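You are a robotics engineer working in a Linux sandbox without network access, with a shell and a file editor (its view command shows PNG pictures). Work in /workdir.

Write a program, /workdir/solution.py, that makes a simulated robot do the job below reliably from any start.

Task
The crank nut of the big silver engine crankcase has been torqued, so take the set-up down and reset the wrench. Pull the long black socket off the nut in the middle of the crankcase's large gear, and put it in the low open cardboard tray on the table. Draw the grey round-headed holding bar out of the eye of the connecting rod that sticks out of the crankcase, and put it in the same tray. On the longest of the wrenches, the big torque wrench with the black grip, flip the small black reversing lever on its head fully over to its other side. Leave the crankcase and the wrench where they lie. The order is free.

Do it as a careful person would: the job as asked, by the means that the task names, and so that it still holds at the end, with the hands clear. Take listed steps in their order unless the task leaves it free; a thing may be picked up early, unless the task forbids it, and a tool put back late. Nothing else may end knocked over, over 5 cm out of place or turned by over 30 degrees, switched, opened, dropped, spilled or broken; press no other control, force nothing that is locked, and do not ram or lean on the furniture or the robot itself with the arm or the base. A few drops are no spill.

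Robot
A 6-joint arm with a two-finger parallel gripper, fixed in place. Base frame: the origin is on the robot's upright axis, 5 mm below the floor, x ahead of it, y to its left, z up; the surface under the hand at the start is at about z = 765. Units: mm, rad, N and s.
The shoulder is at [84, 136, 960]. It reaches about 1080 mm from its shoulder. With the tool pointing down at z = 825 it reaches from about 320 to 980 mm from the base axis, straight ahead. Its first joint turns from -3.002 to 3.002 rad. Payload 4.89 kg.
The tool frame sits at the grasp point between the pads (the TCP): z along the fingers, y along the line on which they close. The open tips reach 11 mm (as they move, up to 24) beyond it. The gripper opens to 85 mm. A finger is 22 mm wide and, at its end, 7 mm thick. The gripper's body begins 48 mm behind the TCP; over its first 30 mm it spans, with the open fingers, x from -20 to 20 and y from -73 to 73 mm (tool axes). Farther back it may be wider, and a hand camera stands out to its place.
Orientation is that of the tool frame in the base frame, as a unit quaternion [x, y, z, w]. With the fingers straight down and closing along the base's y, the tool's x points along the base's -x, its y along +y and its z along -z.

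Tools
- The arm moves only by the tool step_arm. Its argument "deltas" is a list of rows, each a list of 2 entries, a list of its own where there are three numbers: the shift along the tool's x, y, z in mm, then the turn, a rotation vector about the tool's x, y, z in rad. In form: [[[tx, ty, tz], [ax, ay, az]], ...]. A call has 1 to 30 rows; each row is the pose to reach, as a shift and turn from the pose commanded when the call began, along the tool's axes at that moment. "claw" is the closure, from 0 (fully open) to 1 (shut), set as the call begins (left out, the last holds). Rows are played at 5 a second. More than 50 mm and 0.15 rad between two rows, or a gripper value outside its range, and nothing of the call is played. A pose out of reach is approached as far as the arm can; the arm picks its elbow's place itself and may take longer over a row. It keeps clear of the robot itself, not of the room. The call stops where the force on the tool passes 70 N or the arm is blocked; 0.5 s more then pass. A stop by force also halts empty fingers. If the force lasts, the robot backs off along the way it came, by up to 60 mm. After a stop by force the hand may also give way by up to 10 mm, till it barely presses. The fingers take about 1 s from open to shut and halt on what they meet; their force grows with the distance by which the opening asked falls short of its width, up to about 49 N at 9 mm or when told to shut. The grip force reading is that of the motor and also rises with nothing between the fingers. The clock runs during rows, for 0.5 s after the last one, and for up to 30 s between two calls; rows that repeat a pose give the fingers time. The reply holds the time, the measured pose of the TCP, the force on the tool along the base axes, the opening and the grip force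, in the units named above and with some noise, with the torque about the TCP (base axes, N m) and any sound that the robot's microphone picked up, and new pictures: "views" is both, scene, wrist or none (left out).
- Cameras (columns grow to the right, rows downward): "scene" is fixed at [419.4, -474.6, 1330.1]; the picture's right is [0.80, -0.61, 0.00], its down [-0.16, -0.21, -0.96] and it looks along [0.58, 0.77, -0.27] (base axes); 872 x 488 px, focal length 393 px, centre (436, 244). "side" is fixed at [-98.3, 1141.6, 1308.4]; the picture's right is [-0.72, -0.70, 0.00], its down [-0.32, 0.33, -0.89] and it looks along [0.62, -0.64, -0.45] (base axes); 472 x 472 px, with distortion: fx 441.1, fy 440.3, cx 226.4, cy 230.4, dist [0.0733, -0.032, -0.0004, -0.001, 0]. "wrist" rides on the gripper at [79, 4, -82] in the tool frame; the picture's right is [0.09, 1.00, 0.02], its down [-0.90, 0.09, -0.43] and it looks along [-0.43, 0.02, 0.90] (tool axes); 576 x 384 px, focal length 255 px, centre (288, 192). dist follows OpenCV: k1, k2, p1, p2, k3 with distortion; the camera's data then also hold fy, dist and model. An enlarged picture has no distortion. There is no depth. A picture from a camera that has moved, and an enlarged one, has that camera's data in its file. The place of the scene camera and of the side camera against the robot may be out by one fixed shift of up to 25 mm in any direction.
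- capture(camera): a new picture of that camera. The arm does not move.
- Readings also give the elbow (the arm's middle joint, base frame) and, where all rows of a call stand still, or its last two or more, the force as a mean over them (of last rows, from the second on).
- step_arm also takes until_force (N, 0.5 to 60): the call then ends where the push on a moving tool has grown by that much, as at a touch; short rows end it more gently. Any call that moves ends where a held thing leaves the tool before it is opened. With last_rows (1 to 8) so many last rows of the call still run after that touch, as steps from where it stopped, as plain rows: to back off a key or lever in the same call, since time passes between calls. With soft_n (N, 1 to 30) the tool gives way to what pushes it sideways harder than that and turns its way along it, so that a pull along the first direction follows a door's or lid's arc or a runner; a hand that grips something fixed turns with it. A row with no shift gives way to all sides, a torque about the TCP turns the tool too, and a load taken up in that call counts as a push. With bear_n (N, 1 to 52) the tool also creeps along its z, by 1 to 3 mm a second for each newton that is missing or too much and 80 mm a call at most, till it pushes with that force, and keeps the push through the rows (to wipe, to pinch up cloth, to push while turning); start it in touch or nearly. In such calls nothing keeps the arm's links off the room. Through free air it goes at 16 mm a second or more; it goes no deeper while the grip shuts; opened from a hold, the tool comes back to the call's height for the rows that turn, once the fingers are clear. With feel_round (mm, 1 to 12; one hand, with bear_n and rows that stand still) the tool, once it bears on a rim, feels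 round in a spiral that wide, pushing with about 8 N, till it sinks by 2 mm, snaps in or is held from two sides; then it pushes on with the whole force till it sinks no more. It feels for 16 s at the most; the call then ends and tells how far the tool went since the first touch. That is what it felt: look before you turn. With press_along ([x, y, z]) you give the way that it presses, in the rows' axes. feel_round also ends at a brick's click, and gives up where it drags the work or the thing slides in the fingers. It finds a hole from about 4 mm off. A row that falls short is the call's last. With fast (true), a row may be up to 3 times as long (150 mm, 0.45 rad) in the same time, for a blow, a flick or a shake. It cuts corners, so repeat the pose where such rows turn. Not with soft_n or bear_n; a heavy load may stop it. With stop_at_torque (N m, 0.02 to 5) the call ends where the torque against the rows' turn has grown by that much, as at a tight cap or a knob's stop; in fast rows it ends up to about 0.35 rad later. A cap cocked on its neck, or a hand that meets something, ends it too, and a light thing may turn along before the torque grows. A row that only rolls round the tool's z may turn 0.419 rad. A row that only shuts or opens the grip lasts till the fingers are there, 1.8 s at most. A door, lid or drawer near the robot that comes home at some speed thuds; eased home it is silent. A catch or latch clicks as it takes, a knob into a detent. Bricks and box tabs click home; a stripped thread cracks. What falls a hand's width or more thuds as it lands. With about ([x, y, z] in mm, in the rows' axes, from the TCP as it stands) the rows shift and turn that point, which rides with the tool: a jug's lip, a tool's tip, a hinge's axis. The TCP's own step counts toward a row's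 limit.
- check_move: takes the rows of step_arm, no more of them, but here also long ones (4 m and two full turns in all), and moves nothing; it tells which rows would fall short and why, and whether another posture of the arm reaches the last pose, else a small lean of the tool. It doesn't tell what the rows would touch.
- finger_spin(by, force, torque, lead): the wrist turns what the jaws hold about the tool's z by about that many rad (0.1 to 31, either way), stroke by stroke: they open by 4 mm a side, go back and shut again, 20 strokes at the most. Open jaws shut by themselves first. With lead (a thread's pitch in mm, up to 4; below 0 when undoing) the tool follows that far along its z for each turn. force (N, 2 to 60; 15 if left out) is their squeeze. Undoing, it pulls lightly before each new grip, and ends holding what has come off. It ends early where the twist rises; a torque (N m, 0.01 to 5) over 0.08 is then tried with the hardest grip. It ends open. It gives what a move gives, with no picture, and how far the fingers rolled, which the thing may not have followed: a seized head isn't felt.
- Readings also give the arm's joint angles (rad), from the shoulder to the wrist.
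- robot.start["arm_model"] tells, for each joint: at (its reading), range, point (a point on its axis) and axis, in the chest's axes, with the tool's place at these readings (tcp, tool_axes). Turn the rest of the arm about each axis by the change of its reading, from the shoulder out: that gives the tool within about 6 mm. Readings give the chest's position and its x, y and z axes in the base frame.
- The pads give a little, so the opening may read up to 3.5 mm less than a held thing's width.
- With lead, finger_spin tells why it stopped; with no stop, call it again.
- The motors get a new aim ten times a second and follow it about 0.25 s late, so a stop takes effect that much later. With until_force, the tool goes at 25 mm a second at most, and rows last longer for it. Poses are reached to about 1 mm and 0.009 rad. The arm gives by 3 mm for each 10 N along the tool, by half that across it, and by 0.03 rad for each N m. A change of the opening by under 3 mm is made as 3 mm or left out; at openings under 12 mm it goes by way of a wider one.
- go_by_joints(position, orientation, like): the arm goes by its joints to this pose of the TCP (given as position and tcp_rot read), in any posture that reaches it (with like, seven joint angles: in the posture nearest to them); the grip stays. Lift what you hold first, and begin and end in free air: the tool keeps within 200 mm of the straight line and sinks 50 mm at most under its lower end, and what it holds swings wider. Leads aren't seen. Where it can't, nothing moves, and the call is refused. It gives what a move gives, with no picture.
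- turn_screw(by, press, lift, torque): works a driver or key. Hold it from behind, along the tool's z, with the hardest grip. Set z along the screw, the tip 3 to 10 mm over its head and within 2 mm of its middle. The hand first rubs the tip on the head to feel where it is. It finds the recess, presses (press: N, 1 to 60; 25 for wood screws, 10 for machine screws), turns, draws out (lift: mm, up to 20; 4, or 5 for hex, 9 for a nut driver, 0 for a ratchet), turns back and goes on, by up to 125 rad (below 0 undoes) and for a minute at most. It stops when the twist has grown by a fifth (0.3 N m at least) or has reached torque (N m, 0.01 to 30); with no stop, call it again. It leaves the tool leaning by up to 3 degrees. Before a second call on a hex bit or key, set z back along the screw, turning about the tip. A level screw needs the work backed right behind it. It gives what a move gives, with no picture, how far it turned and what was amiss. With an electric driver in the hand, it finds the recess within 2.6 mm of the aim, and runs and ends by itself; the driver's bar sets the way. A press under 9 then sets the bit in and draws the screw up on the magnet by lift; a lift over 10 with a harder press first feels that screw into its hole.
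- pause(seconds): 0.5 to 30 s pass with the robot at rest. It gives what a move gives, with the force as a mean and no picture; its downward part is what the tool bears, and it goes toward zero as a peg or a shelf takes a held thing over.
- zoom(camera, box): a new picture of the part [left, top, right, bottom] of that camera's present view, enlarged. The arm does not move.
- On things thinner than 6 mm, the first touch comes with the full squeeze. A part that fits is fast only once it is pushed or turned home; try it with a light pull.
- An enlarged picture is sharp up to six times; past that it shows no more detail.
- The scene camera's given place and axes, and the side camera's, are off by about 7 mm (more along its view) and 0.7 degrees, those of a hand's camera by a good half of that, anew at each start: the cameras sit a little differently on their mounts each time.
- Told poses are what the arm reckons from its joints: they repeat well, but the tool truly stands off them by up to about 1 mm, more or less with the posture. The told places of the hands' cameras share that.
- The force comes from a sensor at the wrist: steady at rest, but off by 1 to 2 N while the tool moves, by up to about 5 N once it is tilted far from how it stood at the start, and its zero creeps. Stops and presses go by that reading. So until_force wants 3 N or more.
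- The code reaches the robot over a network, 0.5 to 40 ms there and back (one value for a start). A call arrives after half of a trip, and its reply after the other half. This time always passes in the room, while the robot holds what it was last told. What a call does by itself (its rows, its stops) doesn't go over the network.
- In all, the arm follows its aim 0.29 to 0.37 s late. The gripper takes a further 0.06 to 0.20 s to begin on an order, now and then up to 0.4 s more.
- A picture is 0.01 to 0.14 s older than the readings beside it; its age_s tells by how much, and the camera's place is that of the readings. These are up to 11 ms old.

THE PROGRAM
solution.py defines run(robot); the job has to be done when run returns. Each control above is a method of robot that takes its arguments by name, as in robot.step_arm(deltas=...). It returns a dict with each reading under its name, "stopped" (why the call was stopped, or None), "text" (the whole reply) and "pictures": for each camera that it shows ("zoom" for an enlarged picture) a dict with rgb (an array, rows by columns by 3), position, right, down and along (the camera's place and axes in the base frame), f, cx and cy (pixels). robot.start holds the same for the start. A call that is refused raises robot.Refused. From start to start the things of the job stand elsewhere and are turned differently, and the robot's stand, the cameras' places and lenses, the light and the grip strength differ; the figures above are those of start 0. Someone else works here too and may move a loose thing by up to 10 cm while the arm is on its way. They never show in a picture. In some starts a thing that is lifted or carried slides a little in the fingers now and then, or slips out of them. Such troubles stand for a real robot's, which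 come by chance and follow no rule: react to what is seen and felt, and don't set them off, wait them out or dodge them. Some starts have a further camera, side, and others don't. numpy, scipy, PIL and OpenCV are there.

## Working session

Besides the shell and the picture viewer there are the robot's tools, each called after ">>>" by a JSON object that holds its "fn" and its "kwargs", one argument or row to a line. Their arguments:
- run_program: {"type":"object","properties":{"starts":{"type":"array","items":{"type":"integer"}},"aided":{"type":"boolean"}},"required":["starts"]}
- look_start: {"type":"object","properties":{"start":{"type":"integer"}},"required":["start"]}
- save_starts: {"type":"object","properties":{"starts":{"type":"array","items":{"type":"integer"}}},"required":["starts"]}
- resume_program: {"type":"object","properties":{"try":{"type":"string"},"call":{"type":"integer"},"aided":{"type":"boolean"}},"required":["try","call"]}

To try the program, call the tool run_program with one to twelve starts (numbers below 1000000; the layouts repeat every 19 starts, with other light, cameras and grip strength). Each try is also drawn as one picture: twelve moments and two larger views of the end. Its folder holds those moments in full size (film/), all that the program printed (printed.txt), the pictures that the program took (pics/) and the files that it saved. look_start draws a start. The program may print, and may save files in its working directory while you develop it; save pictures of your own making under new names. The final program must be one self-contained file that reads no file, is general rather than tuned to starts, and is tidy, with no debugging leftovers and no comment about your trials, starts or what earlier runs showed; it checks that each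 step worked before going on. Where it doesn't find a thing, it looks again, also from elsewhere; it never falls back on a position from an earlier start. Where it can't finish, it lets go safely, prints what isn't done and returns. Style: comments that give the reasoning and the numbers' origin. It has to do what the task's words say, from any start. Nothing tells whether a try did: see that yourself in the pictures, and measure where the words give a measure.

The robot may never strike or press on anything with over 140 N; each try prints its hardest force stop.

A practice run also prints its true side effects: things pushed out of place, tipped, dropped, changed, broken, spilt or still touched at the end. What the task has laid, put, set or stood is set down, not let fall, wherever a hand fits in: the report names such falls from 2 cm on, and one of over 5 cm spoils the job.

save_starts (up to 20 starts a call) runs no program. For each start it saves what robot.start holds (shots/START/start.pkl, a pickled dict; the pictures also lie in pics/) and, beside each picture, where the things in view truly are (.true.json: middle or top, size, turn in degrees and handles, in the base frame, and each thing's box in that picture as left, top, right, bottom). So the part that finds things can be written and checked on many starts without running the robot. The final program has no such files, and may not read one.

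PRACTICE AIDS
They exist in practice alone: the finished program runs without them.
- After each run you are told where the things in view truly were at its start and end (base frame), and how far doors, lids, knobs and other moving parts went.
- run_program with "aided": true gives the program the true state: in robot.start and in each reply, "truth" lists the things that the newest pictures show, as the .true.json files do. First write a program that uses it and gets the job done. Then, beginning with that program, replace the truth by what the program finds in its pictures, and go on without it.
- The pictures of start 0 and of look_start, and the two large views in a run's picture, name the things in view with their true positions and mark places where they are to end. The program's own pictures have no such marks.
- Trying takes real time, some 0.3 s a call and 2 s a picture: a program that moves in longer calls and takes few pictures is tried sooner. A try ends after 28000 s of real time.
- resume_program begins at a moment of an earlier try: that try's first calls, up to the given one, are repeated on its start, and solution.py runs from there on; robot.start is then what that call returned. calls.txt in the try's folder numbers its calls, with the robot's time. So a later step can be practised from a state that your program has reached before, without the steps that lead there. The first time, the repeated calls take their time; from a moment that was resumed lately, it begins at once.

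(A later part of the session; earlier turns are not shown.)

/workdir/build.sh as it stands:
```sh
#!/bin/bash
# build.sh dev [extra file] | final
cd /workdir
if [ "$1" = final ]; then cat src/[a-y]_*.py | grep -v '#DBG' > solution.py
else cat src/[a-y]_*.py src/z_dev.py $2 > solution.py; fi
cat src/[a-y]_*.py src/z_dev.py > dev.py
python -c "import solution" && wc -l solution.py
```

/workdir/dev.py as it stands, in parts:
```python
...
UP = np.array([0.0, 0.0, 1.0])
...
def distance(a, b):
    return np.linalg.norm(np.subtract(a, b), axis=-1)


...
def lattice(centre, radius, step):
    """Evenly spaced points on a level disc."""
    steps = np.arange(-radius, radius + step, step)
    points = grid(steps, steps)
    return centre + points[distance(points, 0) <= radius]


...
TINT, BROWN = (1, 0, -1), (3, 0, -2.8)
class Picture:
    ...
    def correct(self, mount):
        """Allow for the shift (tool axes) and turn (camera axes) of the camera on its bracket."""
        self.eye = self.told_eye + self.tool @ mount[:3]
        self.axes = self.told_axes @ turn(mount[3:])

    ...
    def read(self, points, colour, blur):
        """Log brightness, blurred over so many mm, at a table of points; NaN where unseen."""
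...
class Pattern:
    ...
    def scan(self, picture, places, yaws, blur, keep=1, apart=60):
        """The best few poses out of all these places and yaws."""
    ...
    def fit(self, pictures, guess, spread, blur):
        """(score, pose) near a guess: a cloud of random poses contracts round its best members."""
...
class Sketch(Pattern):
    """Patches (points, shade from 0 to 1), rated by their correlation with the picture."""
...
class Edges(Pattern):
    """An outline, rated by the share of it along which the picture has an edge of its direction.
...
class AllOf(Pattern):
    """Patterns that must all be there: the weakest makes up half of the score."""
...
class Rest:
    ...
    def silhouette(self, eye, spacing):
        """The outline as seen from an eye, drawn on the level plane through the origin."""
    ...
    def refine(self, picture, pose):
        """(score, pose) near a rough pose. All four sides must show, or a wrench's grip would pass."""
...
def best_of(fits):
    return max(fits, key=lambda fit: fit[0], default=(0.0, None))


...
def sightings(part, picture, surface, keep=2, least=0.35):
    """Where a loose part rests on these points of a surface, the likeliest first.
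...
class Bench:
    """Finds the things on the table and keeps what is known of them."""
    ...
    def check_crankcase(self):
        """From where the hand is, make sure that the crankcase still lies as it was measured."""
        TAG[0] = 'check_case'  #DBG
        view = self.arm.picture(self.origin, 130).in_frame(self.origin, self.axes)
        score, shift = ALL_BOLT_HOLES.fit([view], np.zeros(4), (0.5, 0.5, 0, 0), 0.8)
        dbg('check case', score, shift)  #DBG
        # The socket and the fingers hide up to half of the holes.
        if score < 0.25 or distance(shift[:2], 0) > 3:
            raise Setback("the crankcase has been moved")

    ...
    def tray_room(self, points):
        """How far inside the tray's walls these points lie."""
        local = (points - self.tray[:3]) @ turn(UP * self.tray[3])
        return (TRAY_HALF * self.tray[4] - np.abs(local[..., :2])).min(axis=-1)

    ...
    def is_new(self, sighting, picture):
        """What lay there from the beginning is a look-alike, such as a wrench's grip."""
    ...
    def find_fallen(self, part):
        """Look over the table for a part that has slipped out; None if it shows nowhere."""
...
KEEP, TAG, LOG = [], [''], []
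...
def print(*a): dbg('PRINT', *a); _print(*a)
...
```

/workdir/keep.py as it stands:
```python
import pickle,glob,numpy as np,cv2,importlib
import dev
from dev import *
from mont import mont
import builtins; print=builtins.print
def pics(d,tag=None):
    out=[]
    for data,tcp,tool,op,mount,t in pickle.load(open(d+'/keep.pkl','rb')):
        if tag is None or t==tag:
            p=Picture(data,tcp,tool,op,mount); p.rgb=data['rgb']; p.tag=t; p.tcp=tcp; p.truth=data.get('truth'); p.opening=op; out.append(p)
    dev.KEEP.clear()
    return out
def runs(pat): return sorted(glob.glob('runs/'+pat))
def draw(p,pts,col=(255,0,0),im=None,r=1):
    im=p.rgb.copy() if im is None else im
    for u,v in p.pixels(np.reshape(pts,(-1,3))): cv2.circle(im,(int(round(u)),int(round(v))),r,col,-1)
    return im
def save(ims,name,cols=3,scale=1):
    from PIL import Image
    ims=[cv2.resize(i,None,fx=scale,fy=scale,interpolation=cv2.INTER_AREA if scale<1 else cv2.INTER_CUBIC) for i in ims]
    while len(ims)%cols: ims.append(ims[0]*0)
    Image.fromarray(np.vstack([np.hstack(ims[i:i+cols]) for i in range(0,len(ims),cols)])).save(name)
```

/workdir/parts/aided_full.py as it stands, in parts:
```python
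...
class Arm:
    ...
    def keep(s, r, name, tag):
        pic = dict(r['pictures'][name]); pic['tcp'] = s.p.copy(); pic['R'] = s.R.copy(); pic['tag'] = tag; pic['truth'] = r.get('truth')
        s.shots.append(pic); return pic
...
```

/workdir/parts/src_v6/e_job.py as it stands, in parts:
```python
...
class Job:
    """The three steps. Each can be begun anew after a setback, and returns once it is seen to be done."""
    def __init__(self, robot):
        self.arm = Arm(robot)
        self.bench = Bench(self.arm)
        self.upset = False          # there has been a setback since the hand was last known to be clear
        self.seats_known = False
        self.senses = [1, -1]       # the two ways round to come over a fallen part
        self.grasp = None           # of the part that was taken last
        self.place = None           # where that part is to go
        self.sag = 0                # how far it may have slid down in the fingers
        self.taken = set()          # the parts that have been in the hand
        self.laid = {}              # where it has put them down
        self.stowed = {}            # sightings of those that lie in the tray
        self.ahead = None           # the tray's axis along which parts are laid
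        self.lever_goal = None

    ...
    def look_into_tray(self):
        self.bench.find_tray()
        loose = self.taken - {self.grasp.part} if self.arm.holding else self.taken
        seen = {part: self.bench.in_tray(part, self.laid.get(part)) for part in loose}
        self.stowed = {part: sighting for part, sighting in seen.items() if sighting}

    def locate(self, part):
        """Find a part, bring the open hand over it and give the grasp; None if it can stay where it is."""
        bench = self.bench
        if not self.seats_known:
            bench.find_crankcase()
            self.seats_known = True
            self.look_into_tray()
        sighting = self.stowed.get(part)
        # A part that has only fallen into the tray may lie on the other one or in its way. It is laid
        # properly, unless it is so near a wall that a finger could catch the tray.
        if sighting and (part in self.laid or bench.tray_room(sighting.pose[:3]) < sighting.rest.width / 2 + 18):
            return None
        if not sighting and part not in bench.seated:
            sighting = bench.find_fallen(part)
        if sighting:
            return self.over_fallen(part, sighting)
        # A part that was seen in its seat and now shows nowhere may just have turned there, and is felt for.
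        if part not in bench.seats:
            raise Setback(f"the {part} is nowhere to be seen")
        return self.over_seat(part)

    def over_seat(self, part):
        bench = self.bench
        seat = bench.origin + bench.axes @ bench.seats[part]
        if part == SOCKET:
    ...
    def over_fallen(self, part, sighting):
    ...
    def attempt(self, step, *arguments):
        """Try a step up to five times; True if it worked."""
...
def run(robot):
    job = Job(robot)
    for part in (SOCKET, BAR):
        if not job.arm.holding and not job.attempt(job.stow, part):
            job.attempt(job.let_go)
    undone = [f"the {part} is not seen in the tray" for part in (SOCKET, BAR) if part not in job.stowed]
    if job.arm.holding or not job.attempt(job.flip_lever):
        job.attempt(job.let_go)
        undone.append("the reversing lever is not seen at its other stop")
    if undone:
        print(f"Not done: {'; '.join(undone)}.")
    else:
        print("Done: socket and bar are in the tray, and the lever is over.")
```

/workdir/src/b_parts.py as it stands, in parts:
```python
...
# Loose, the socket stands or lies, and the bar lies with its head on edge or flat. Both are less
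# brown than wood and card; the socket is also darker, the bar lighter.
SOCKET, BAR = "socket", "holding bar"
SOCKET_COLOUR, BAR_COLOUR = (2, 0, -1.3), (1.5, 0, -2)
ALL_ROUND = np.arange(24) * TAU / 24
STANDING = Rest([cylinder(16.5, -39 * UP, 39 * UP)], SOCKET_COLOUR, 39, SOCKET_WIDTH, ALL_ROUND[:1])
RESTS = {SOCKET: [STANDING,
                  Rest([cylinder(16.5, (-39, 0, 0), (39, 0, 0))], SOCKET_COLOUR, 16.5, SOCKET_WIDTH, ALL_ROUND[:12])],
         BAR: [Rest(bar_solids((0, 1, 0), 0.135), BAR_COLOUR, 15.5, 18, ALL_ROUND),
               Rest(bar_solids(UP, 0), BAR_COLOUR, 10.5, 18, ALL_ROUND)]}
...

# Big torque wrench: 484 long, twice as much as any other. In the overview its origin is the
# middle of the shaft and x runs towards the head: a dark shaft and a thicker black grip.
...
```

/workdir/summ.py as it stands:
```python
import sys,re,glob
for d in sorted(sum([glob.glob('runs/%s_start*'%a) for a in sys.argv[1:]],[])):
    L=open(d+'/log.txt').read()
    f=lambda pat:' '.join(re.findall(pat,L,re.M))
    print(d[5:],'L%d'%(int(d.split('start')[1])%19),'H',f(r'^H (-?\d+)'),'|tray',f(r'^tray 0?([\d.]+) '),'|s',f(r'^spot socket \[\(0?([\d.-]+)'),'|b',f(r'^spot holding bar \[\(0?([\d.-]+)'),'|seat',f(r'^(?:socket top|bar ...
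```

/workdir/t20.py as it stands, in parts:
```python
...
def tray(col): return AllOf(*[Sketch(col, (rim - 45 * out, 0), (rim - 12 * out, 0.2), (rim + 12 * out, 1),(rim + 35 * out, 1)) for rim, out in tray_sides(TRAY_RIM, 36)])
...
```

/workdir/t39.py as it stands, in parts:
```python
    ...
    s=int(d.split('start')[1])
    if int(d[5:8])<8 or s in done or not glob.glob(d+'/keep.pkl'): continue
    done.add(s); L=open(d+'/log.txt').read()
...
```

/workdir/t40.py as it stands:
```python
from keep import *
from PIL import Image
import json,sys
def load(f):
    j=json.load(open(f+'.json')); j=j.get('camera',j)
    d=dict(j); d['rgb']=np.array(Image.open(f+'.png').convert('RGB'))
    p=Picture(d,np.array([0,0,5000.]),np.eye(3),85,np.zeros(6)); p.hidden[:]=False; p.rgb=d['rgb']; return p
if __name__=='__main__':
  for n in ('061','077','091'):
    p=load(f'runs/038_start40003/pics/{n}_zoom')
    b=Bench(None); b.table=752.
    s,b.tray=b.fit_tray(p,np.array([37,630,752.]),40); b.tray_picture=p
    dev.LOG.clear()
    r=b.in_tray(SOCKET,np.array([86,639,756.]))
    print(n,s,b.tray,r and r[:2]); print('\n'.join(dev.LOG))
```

```bash
cd /workdir && cat > t42.py <<'E'
from t40 import *
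rng=np.random.default_rng(1)
def rough(rest,eye,kind):
    points,out=rest.silhouette(eye if len(rest.yaws)==1 else UP*400,12 if kind!='edge' else 6)
    if kind=='edge': return Edges((points,out),False)
    if kind=='tedge': return Edges((points,out),True,TINT)
    col=rest.colour if kind=='own' else BROWN
    return AllOf(*[Sketch(col,(points[h]-5*out[h],0),(points[h]+7*out[h],1)) for h in (points[:,1]>0,points[:,1]<=0)])
def sight(p,surface,kind,rest=STANDING,keep=2):
    sk=rough(rest,p.eye-surface.mean(0),kind); f=[]
    for pose in sk.scan(p,surface+UP*rest.height,rest.yaws,3,keep,apart=25):
        pose=sk.fit([p],pose,(3,3,0,0),2)[1]
        f.append(rest.refine(p,pose))
    return best_of(f)
for n in ('061','077','091'):
    p=load(f'runs/038_start40003/pics/{n}_zoom')
    for kind in ('own','brown','edge','tedge'):
      out=[];o2=[]
      for k in range(8):
        table=752+rng.normal()*1.5
        laid=np.r_[np.array([87,635])+rng.normal(size=2)*4,table+4]
        b=Bench(None); b.tray=np.r_[np.array([41,629])+rng.uniform(-3,3,2),table,2.72,.98]
        floor=lattice(b.tray[:3]+UP*4,140,5); floor=floor[b.tray_room(floor)>8]; near=floor[distance(floor,laid)<25]
        out.append(sight(p,near,kind)[0]); o2.append(sight(p,floor,kind)[0])
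      print(n,kind,np.array(out),np.array(o2))
E
python t42.py
```

```text
061 own [0.44 0.4  0.22 0.15 0.39 0.22 0.22 0.15] [0.45 0.45 0.22 0.22 0.22 0.22 0.22 0.44]
061 brown [0.44 0.45 0.44 0.46 0.45 0.43 0.44 0.45] [0.43 0.43 0.43 0.43 0.43 0.43 0.43 0.43]
061 edge [0.37 0.4  0.39 0.4  0.38 0.39 0.37 0.37] [0.45 0.44 0.44 0.44 0.44 0.44 0.44 0.44]
061 tedge [0.44 0.45 0.37 0.43 0.44 0.46 0.43 0.45] [0.44 0.44 0.43 0.43 0.42 0.43 0.42 0.44]
077 own [0.43 0.45 0.44 0.45 0.45 0.23 0.43 0.44] [0.43 0.43 0.43 0.24 0.26 0.43 0.43 0.44]
077 brown [0.48 0.47 0.48 0.47 0.47 0.48 0.48 0.47] [0.47 0.45 0.47 0.47 0.47 0.47 0.47 0.45]
077 edge [0.48 0.45 0.45 0.45 0.45 0.45 0.45 0.44] [0.47 0.47 0.47 0.47 0.47 0.48 0.47 0.48]
077 tedge [0.47 0.45 0.45 0.44 0.46 0.48 0.46 0.47] [0.47 0.45 0.45 0.45 0.46 0.47 0.47 0.47]
091 own [0.19 0.35 0.19 0.21 0.19 0.18 0.41 0.19] [0.16 0.17 0.17 0.16 0.17 0.16 0.17 0.17]
091 brown [0.43 0.42 0.42 0.42 0.42 0.42 0.44 0.42] [0.42 0.42 0.42 0.38 0.42 0.42 0.42 0.42]
091 edge [0.35 0.33 0.35 0.35 0.41 0.35 0.35 0.35] [0.42 0.42 0.42 0.42 0.42 0.42 0.42 0.42]
091 tedge [0.42 0.37 0.35 0.43 0.35 0.35 0.42 0.35] [0.4  0.35 0.37 0.41 0.41 0.41 0.35 0.34]
```

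```bash
cd /workdir && cat > t43.py <<'E'
from t40 import *
import re
from multiprocessing import Pool
def sight(part,p,surface,col,keep=2):
    f=[]
    for rest in RESTS[part]:
        points,out=rest.silhouette(p.eye-surface.mean(0) if len(rest.yaws)==1 else UP*400,12)
        sk=AllOf(*[Sketch(col or rest.colour,(points[h]-5*out[h],0),(points[h]+7*out[h],1)) for h in (points[:,1]>0,points[:,1]<=0)])
        for pose in sk.scan(p,surface+UP*rest.height,rest.yaws,3,keep,apart=25):
            pose=sk.fit([p],pose,(3,3,0,0 if rest is STANDING else .1),2)[1]
            f.append(rest.refine(p,pose))
    return best_of(f)
def one(d):
    L=open(d+'/log.txt').read()
    arr=lambda s:np.array([float(x) for x in re.findall(r'-?\d+\.?\d*',s)])
    tray=arr(re.findall(r'^tray [\d.]+ (\[.*\])',L,re.M)[-1])
    pos={part:arr(re.findall(r'^spot %s \[\([\d.]+, \d, array\((\[[^\]]*\])'%part,L,re.M)[-1]) for part in (SOCKET,BAR)}
    ps=pics(d,'tray'); b=Bench(None); b.tray=tray
    floor=lattice(tray[:3]+UP*4,140,5); floor=floor[b.tray_room(floor)>8]
    out=[]
    for part,absent in ((SOCKET,ps[-4]),(BAR,ps[-3])):
        near=floor[distance(floor[:,:2],pos[part][:2])<25]
        for p in (ps[-1],absent):
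            for surf in (floor,near):
                out+=[sight(part,p,surf,c)[0] for c in (None,BROWN)]
    return out
if __name__=='__main__':
    ds=sum([runs(r+'_start*') for r in ('024','025','035','037')],[])
    R=np.array(Pool(8).map(one,ds))
    names=[f'{a} {b} {c} {e}' for a in 'sb' for b in ('present','absent') for c in ('all','near') for e in ('own','brown')]
    for n,col in zip(names,R.T):
        s=np.sort(col); print(n,s[:5] if 'present' in n else s[-5:],'median',round(np.median(s),2))
E
nproc; time OMP_NUM_THREADS=1 python t43.py
```

```text
2
s present all own [0.49 0.5  0.51 0.52 0.53] median 0.61
s present all brown [0.51 0.53 0.54 0.54 0.55] median 0.62
s present near own [0.51 0.52 0.52 0.53 0.53] median 0.61
s present near brown [0.5  0.53 0.54 0.54 0.56] median 0.62
s absent all own [0.28 0.3  0.3  0.3  0.31] median 0.25
s absent all brown [0.28 0.3  0.3  0.31 0.32] median 0.24
s absent near own [0.16 0.16 0.18 0.2  0.22] median 0.14
s absent near brown [0.17 0.17 0.17 0.18 0.18] median 0.14
b present all own [0.3  0.35 0.36 0.47 0.47] median 0.56
b present all brown [0.22 0.25 0.25 0.26 0.26] median 0.54
b present near own [0.29 0.35 0.36 0.47 0.47] median 0.56
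b present near brown [0.24 0.25 0.29 0.41 0.43] median 0.55
b absent all own [0.3  0.3  0.3  0.3  0.31] median 0.25
b absent all brown [0.27 0.27 0.28 0.28 0.32] median 0.23
b absent near own [0.14 0.14 0.14 0.15 0.18] median 0.11
b absent near brown [0.12 0.13 0.13 0.15 0.18] median 0.11
real	2m1.149s
user	3m33.628s
sys	0m13.433s
```

```bash
cd /workdir && cat > t44.py <<'E'
from t40 import *
import re
from multiprocessing import Pool
arr=lambda s:np.array([float(x) for x in re.findall(r'-?\d+\.?\d*',s)])
def one(d):
    L=open(d+'/log.txt').read()
    tray=arr(re.findall(r'^tray [\d.]+ (\[.*\])',L,re.M)[-1])
    pos=arr(re.findall(r'^spot socket \[\([\d.]+, \d, array\((\[[^\]]*\])',L,re.M)[-1])
    p=pics(d,'tray')[-1]; b=Bench(None); b.tray=tray
    floor=lattice(tray[:3]+UP*4,140,5); floor=floor[(b.tray_room(floor)>8)&(distance(floor[:,:2],pos[:2])>50)]
    dev.RESTS[SOCKET]=[STANDING]; out=[]
    for c in (SOCKET_COLOUR,BROWN):
        STANDING.colour=c; out.append(sightings(SOCKET,p,floor,least=-1)[0].score)
    return out
def two(d):
    ps=pics(d); tags=[p.tag for p in ps]
    first=[p for p in ps[:tags.index('tray')] if p.tag=='overview']
    later=[p for p in ps[tags.index('check_case'):] if p.tag=='overview'][:4]
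    L=open(d+'/log.txt').read(); table=arr(re.findall(r'^tray [\d.]+ (\[.*\])',L,re.M)[0])[2]
    mount=[k[4] for k in pickle.load(open(d+'/keep.pkl','rb'))][-1]
    for v in first: v.correct(mount)
    b=Bench(None); b.first_views=first
    T=lattice(np.array([60,0,table]),1000,6); dev.RESTS[SOCKET]=[STANDING]; out=[]
    for c in (SOCKET_COLOUR,BROWN):
        STANDING.colour=c
        out.append([(round(float(s.score),2),s.pose[:2].round().tolist()) for p in later for s in sightings(SOCKET,p,T,5,.25) if b.is_new(s,p)])
    return d,len(later),out
if __name__=='__main__':
    P=Pool(2)
    R=np.array(P.map(one,sum([runs(r+'_start*') for r in ('024','025','037')],[])))
    print(np.sort(R,0)[-5:].T)
    for r in P.map(two,runs('023_start*')+runs('028_start*')+runs('024_start*')): print(*r)
E
time OMP_NUM_THREADS=1 python t44.py
```

```text
[[0.24 0.24 0.25 0.25 0.3 ]
 [0.23 0.23 0.23 0.23 0.24]]
runs/023_start128 4 [[], []]
runs/023_start129 4 [[(0.25, [937.0, -66.0])], []]
runs/023_start162 4 [[], []]
runs/023_start163 1 [[], []]
runs/023_start164 1 [[], []]
runs/028_start164 1 [[], []]
runs/028_start2001 2 [[(0.27, [555.0, 561.0])], [(0.29, [556.0, 71.0])]]
runs/028_start2003 4 [[], [(0.29, [61.0, 596.0])]]
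runs/028_start2008 2 [[], []]
runs/028_start2011 3 [[(0.25, [445.0, 720.0])], []]
runs/024_start2001 1 [[], []]
runs/024_start2002 1 [[], []]
runs/024_start2003 1 [[], []]
runs/024_start2004 1 [[], []]
runs/024_start2005 1 [[], []]
runs/024_start2006 1 [[], []]
runs/024_start2007 1 [[], []]
runs/024_start2008 1 [[], []]
runs/024_start2009 1 [[], []]
runs/024_start2010 1 [[], []]
runs/024_start2011 1 [[], []]
runs/024_start2012 1 [[], []]
real	0m19.732s
user	0m35.777s
sys	0m1.763s
```

```bash
cd /workdir && python - <<'E'
def sub(p,old,new):
    s=open(p).read(); assert s.count(old)==1,old; open(p,'w').write(s.replace(old,new))
sub('src/b_parts.py',"# brown than wood and card; the socket is also darker, the bar lighter.","# brown than wood and card. The bar is also lighter, and the socket darker, but for its shiny top.")
sub('src/b_parts.py',"39 * UP)], SOCKET_COLOUR, 39,","39 * UP)], BROWN, 39,")
sub('src/e_job.py',"# there has been a setback since the hand was last known to be clear","# something has gone amiss, and everything has to be looked at anew")
sub('src/e_job.py',"""        self.stowed = {part: sighting for part, sighting in seen.items() if sighting}
""","""        self.stowed = {part: sighting for part, sighting in seen.items() if sighting}
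        self.upset |= any(part not in self.stowed for part in self.laid)
""")
sub('src/e_job.py',"""        # A part that has only fallen into the tray may lie on the other one or in its way. It is laid
        # properly, unless it is so near a wall that a finger could catch the tray.
        if sighting and (part in self.laid or bench.tray_room(sighting.pose[:3]) < sighting.rest.width / 2 + 18):
            return None
        if not sighting and part not in bench.seated:
            sighting = bench.find_fallen(part)
        if sighting:
            return self.over_fallen(part, sighting)
""","""        if not sighting and part not in bench.seated:
            sighting = bench.find_fallen(part)
        if sighting:
            room = bench.tray_room(sighting.pose[:3])
            if room > 0:
                self.stowed[part] = sighting
            # A part that has only fallen into the tray may lie on the other one or in its way. It is laid
            # properly, unless it is so near a wall that a finger could catch the tray.
            if part in self.stowed and (part in self.laid or room < sighting.rest.width / 2 + 18):
                return None
            return self.over_fallen(part, sighting)
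""")
sub('src/e_job.py',"""    for part in (SOCKET, BAR):
        if not job.arm.holding and not job.attempt(job.stow, part):
""","""    # The socket comes up again in case it no longer shows in the tray once the bar is there.
    for part in (SOCKET, BAR, SOCKET):
        if part not in job.stowed and not job.arm.holding and not job.attempt(job.stow, part):
""")
E
cat > blind.py <<'E'
# practice: the tray check misses the socket once the bar has been taken
_in_tray = Bench.in_tray
_take = Job.take
BLIND = []
def take(self, grasp):
    _take(self, grasp)
    if grasp.part == BAR: BLIND.append(1)
Job.take = take
Bench.in_tray = lambda self, part, at: None if BLIND and part == SOCKET else _in_tray(self, part, at)
E
./build.sh dev blind.py && python t40.py | grep -v ^spot
```

```text
1247 solution.py
061 0.47297224 [ 40.97 628.77 752.     2.72   0.98] (0.5839848182628095, array([ 87.75, 635.27, 795.  ,   0.01]))
077 0.48560697 [ 39.67 630.31 752.     2.72   0.98] (0.5918071548925764, array([ 86.61, 635.15, 795.  ,  -0.02]))
091 0.52301174 [ 41.43 629.49 752.     2.71   0.98] (0.5434061422842991, array([ 88.66, 636.71, 795.  ,   0.11]))
```

>>> {"fn": "run_program", "kwargs": {
  "starts": [40003,40005,40006],
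  "aided": true
}}

```text
start 40003: the program ran to its end; ended at 238 s after 126 calls; force stops 0; side effects: none; picture: runs/039_start40003/film.png
truly, at the start (base frame, mm): deep socket middle [435.0, 720.0, 952.0], turned -63.0 degrees; card tray top [37.0, 630.0, 756.0], turned -24.0 degrees; crank holding bar middle [508.0, 646.0, 890.0], turned -66.0 degrees; large torque wrench reversing lever middle [272.0, 840.0, 778.0], turned to -0.0 degrees (shut 0.0, open 50.0)
truly, at the end (base frame, mm): deep socket middle [85.0, 637.0, 795.0], turned -49.0 degrees; card tray top [37.0, 631.0, 756.0], turned -25.0 degrees; crank holding bar middle [8.0, 640.0, 770.0], turned -25.0 degrees; large torque wrench reversing lever middle [278.0, 842.0, 778.0], turned to 50.0 degrees (shut 0.0, open 50.0); large torque wrench square drive middle [265.0, 871.0, 783.0], turned to 0.0 degrees (shut 0.0, open 360.0); crank nut middle [450.0, 726.0, 922.0], turned -63.0 degrees; small idler gear middle [482.0, 787.0, 928.0], turned to -0.0 degrees (shut 0.0, open 360.0); small torque wrench setting grip middle [159.0, 824.0, 769.0], turned to 0.0 degrees (shut 0.0, open 270.0); large starter gear middle [457.0, 728.0, 908.0], turned to 0.0 degrees (shut 0.0, open 360.0); engine crankcase middle [409.0, 871.0, 845.0], turned -62.0 degrees; bubble wrap middle [254.0, 934.0, 755.0]; small torque wrench middle [206.0, 968.0, 769.0], turned -108.0 degrees; taper punch middle [170.0, 953.0, 758.0], turned 162.0 degrees; large torque wrench middle [314.0, 728.0, 766.0], turned -71.0 degrees; can lid middle [77.0, 1114.0, 934.0], turned 30.0 degrees; small torque wrench reversing lever middle [230.0, 1005.0, 771.0], turned to 0.0 degrees (shut 0.0, open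 50.0)
truly, parts that move: large torque wrench reversing lever turns from 0 (shut) to 50 (open) degrees: -0 at the start, -0 to 50 on the way, 50 at the end; large starter gear turns from 0 (shut) to 360 (open) degrees: 0 at the start, 0 to 0 on the way, 0 at the end; small idler gear turns from 0 (shut) to 360 (open) degrees: -0 at the start, -0 to -0 on the way, -0 at the end; crankshaft turns from 0 (shut) to 360 (open) degrees: -0.2 at the start, -0.2 to -0.2 on the way, -0.2 at the end; connecting rod turns from 0 (shut) to 360 (open) degrees: -12.3 at the start, -12.3 to -12.1 on the way, -12.3 at the end; cam chain turns from -100 (shut) to 100 (open) degrees: -1.5 at the start, -1.5 to -1.5 on the way, -1.5 at the end; cam chain turns from -100 (shut) to 100 (open) degrees: 1.4 at the start, 1.4 to 1.4 on the way, 1.4 at the end; chain tensioner guide turns from 0 (shut) to 12 (open) degrees: -0 at the start, -0 to -0 on the way, -0 at the end
Done: socket and bar are in the tray, and the lever is over.

start 40005: the program ran to its end; ended at 236 s after 120 calls; force stops 0; side effects: none; picture: runs/039_start40005/film.png
truly, at the start (base frame, mm): deep socket middle [749.0, -444.0, 953.0], turned -153.0 degrees; card tray top [745.0, 108.0, 756.0], turned -134.0 degrees; crank holding bar middle [674.0, -516.0, 891.0], turned -157.0 degrees; large torque wrench reversing lever middle [870.0, -281.0, 779.0], turned to -0.0 degrees (shut 0.0, open 50.0); large torque wrench setting grip middle [526.0, -397.0, 771.0], turned to 0.0 degrees (shut 0.0, open 270.0)
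truly, at the end (base frame, mm): deep socket middle [794.0, 97.0, 795.0], turned -71.0 degrees; card tray top [745.0, 108.0, 756.0], turned -134.0 degrees; crank holding bar middle [720.0, 128.0, 771.0], turned -45.0 degrees; large torque wrench reversing lever middle [872.0, -287.0, 779.0], turned to 50.0 degrees (shut 0.0, open 50.0); large torque wrench square drive middle [900.0, -275.0, 784.0], turned to -0.0 degrees (shut 0.0, open 360.0); crank nut middle [754.0, -459.0, 923.0], turned -153.0 degrees; small torque wrench setting grip middle [854.0, -169.0, 769.0], turned to 0.0 degrees (shut 0.0, open 270.0); small idler gear middle [815.0, -491.0, 929.0], turned to -0.0 degrees (shut 0.0, open 360.0); large starter gear middle [756.0, -466.0, 909.0], turned to 0.0 degrees (shut 0.0, open 360.0); engine crankcase middle [899.0, -419.0, 846.0], turned -153.0 degrees; bubble wrap middle [963.0, -264.0, 756.0]; small torque wrench middle [998.0, -217.0, 770.0], turned 161.0 degrees; taper punch middle [983.0, -181.0, 759.0], turned 71.0 degrees; can lid middle [1145.0, -89.0, 935.0], turned -60.0 degrees; large torque wrench middle [757.0, -322.0, 767.0], turned -162.0 degrees; extension bar middle [1049.0, -271.0, 770.0], turned 161.0 degrees
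truly, parts that move: large torque wrench reversing lever turns from 0 (shut) to 50 (open) degrees: -0 at the start, -0 to 50 on the way, 50 at the end; large torque wrench setting grip turns from 0 (shut) to 270 (open) degrees: 0 at the start, 0 to 0 on the way, 0 at the end; large starter gear turns from 0 (shut) to 360 (open) degrees: 0 at the start, 0 to 0 on the way, 0 at the end; small idler gear turns from 0 (shut) to 360 (open) degrees: -0 at the start, -0 to -0 on the way, -0 at the end; crankshaft turns from 0 (shut) to 360 (open) degrees: -0.2 at the start, -0.2 to -0.2 on the way, -0.2 at the end; connecting rod turns from 0 (shut) to 360 (open) degrees: -12.3 at the start, -12.3 to -12.3 on the way, -12.3 at the end; cam chain turns from -100 (shut) to 100 (open) degrees: -1.5 at the start, -1.5 to -1.5 on the way, -1.5 at the end; chain tensioner guide turns from 0 (shut) to 12 (open) degrees: -0 at the start, -0 to -0 on the way, -0 at the end
Done: socket and bar are in the tray, and the lever is over.

start 40006: the program ran to its end; ended at 257 s after 128 calls; force stops 0; side effects: none; picture: runs/039_start40006/film.png
truly, at the start (base frame, mm): deep socket middle [849.0, 193.0, 961.0], turned -112.0 degrees; card tray top [634.0, 715.0, 764.0], turned 1.0 degrees; crank holding bar middle [840.0, 89.0, 899.0], turned -115.0 degrees; measuring jug middle [495.0, 438.0, 833.0], turned 60.0 degrees; lube cap middle [433.0, 611.0, 851.0], turned 107.0 degrees
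truly, at the end (base frame, mm): deep socket middle [681.0, 744.0, 803.0], turned -25.0 degrees; card tray top [634.0, 715.0, 764.0], turned 1.0 degrees; crank holding bar middle [606.0, 713.0, 779.0], turned 1.0 degrees; large torque wrench reversing lever middle [838.0, 392.0, 787.0], turned to 50.0 degrees (shut 0.0, open 50.0); large torque wrench square drive middle [851.0, 420.0, 791.0], turned to -0.0 degrees (shut 0.0, open 360.0); crank nut middle [863.0, 185.0, 930.0], turned -112.0 degrees; small idler gear middle [930.0, 201.0, 937.0], turned to -0.0 degrees (shut 0.0, open 360.0); small torque wrench setting grip middle [747.0, 470.0, 777.0], turned to 0.0 degrees (shut 0.0, open 270.0); large starter gear middle [869.0, 181.0, 916.0], turned to 0.0 degrees (shut 0.0, open 360.0); engine crankcase middle [945.0, 311.0, 853.0], turned -112.0 degrees; bubble wrap middle [892.0, 469.0, 763.0]; can lid middle [913.0, 721.0, 943.0], turned -19.0 degrees; small torque wrench middle [886.0, 528.0, 777.0], turned -157.0 degrees; taper punch middle [852.0, 545.0, 767.0], turned 112.0 degrees; small torque wrench reversing lever middle [930.0, 534.0, 780.0], turned to 0.0 degrees (shut 0.0, open 50.0); large torque wrench middle [774.0, 290.0, 775.0], turned -121.0 degrees
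truly, parts that move: large starter gear turns from 0 (shut) to 360 (open) degrees: 0 at the start, 0 to 0 on the way, 0 at the end; small idler gear turns from 0 (shut) to 360 (open) degrees: -0 at the start, -0 to -0 on the way, -0 at the end; crankshaft turns from 0 (shut) to 360 (open) degrees: -0.2 at the start, -0.2 to -0.2 on the way, -0.2 at the end; connecting rod turns from 0 (shut) to 360 (open) degrees: -12.3 at the start, -12.3 to -12.3 on the way, -12.3 at the end; cam chain turns from -100 (shut) to 100 (open) degrees: -1.5 at the start, -1.5 to -1.5 on the way, -1.5 at the end; chain tensioner guide turns from 0 (shut) to 12 (open) degrees: -0 at the start, -0 to -0 on the way, -0 at the end; cam chain turns from -100 (shut) to 100 (open) degrees: 1.4 at the start, 1.4 to 1.4 on the way, 1.4 at the end; cam chain turns from -100 (shut) to 100 (open) degrees: -5.5 at the start, -5.6 to -5.5 on the way, -5.6 at the end
Done: socket and bar are in the tray, and the lever is over.
```

```bash
cd /workdir && python summ.py 039; cp -r src parts/src_v7 && ./build.sh final && cp solution.py parts/final_v3.py && awk 'length>120' solution.py | wc -l; grep -c "dbg\|TAG\|KEEP\|open(" solution.py
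```

```text
039_start40003 L8 H 58 79 33 0 |tray .49 .48 .48 .48 .56 .57 |s .6 .45 .81 |b .51 .51 |seat .65 .90 .13 .41 |chk .75 .73 |head .80 .75 .78 |lev -27.3 25.4 |g ['27']  
039_start40005 L10 H 59 84 34 1 |tray .60 .57 .60 .59 .58 .60 |s .66 .64 .78 |b .57 .59 |seat .56 .90 .12 .39 |chk .81 .76 |head .79 .79 .83 |lev -24.1 25.4 |g ['46']  
039_start40006 L11 H 60 92 36 1 |tray .58 .57 .58 .57 .59 .60 |s .65 .47 .82 |b .53 .57 |seat .55 .89 .13 .34 |chk .78 .72 |head .83 .79 .81 |lev -25.3 25.4 |g ['44']  
1179 solution.py
0
0
```

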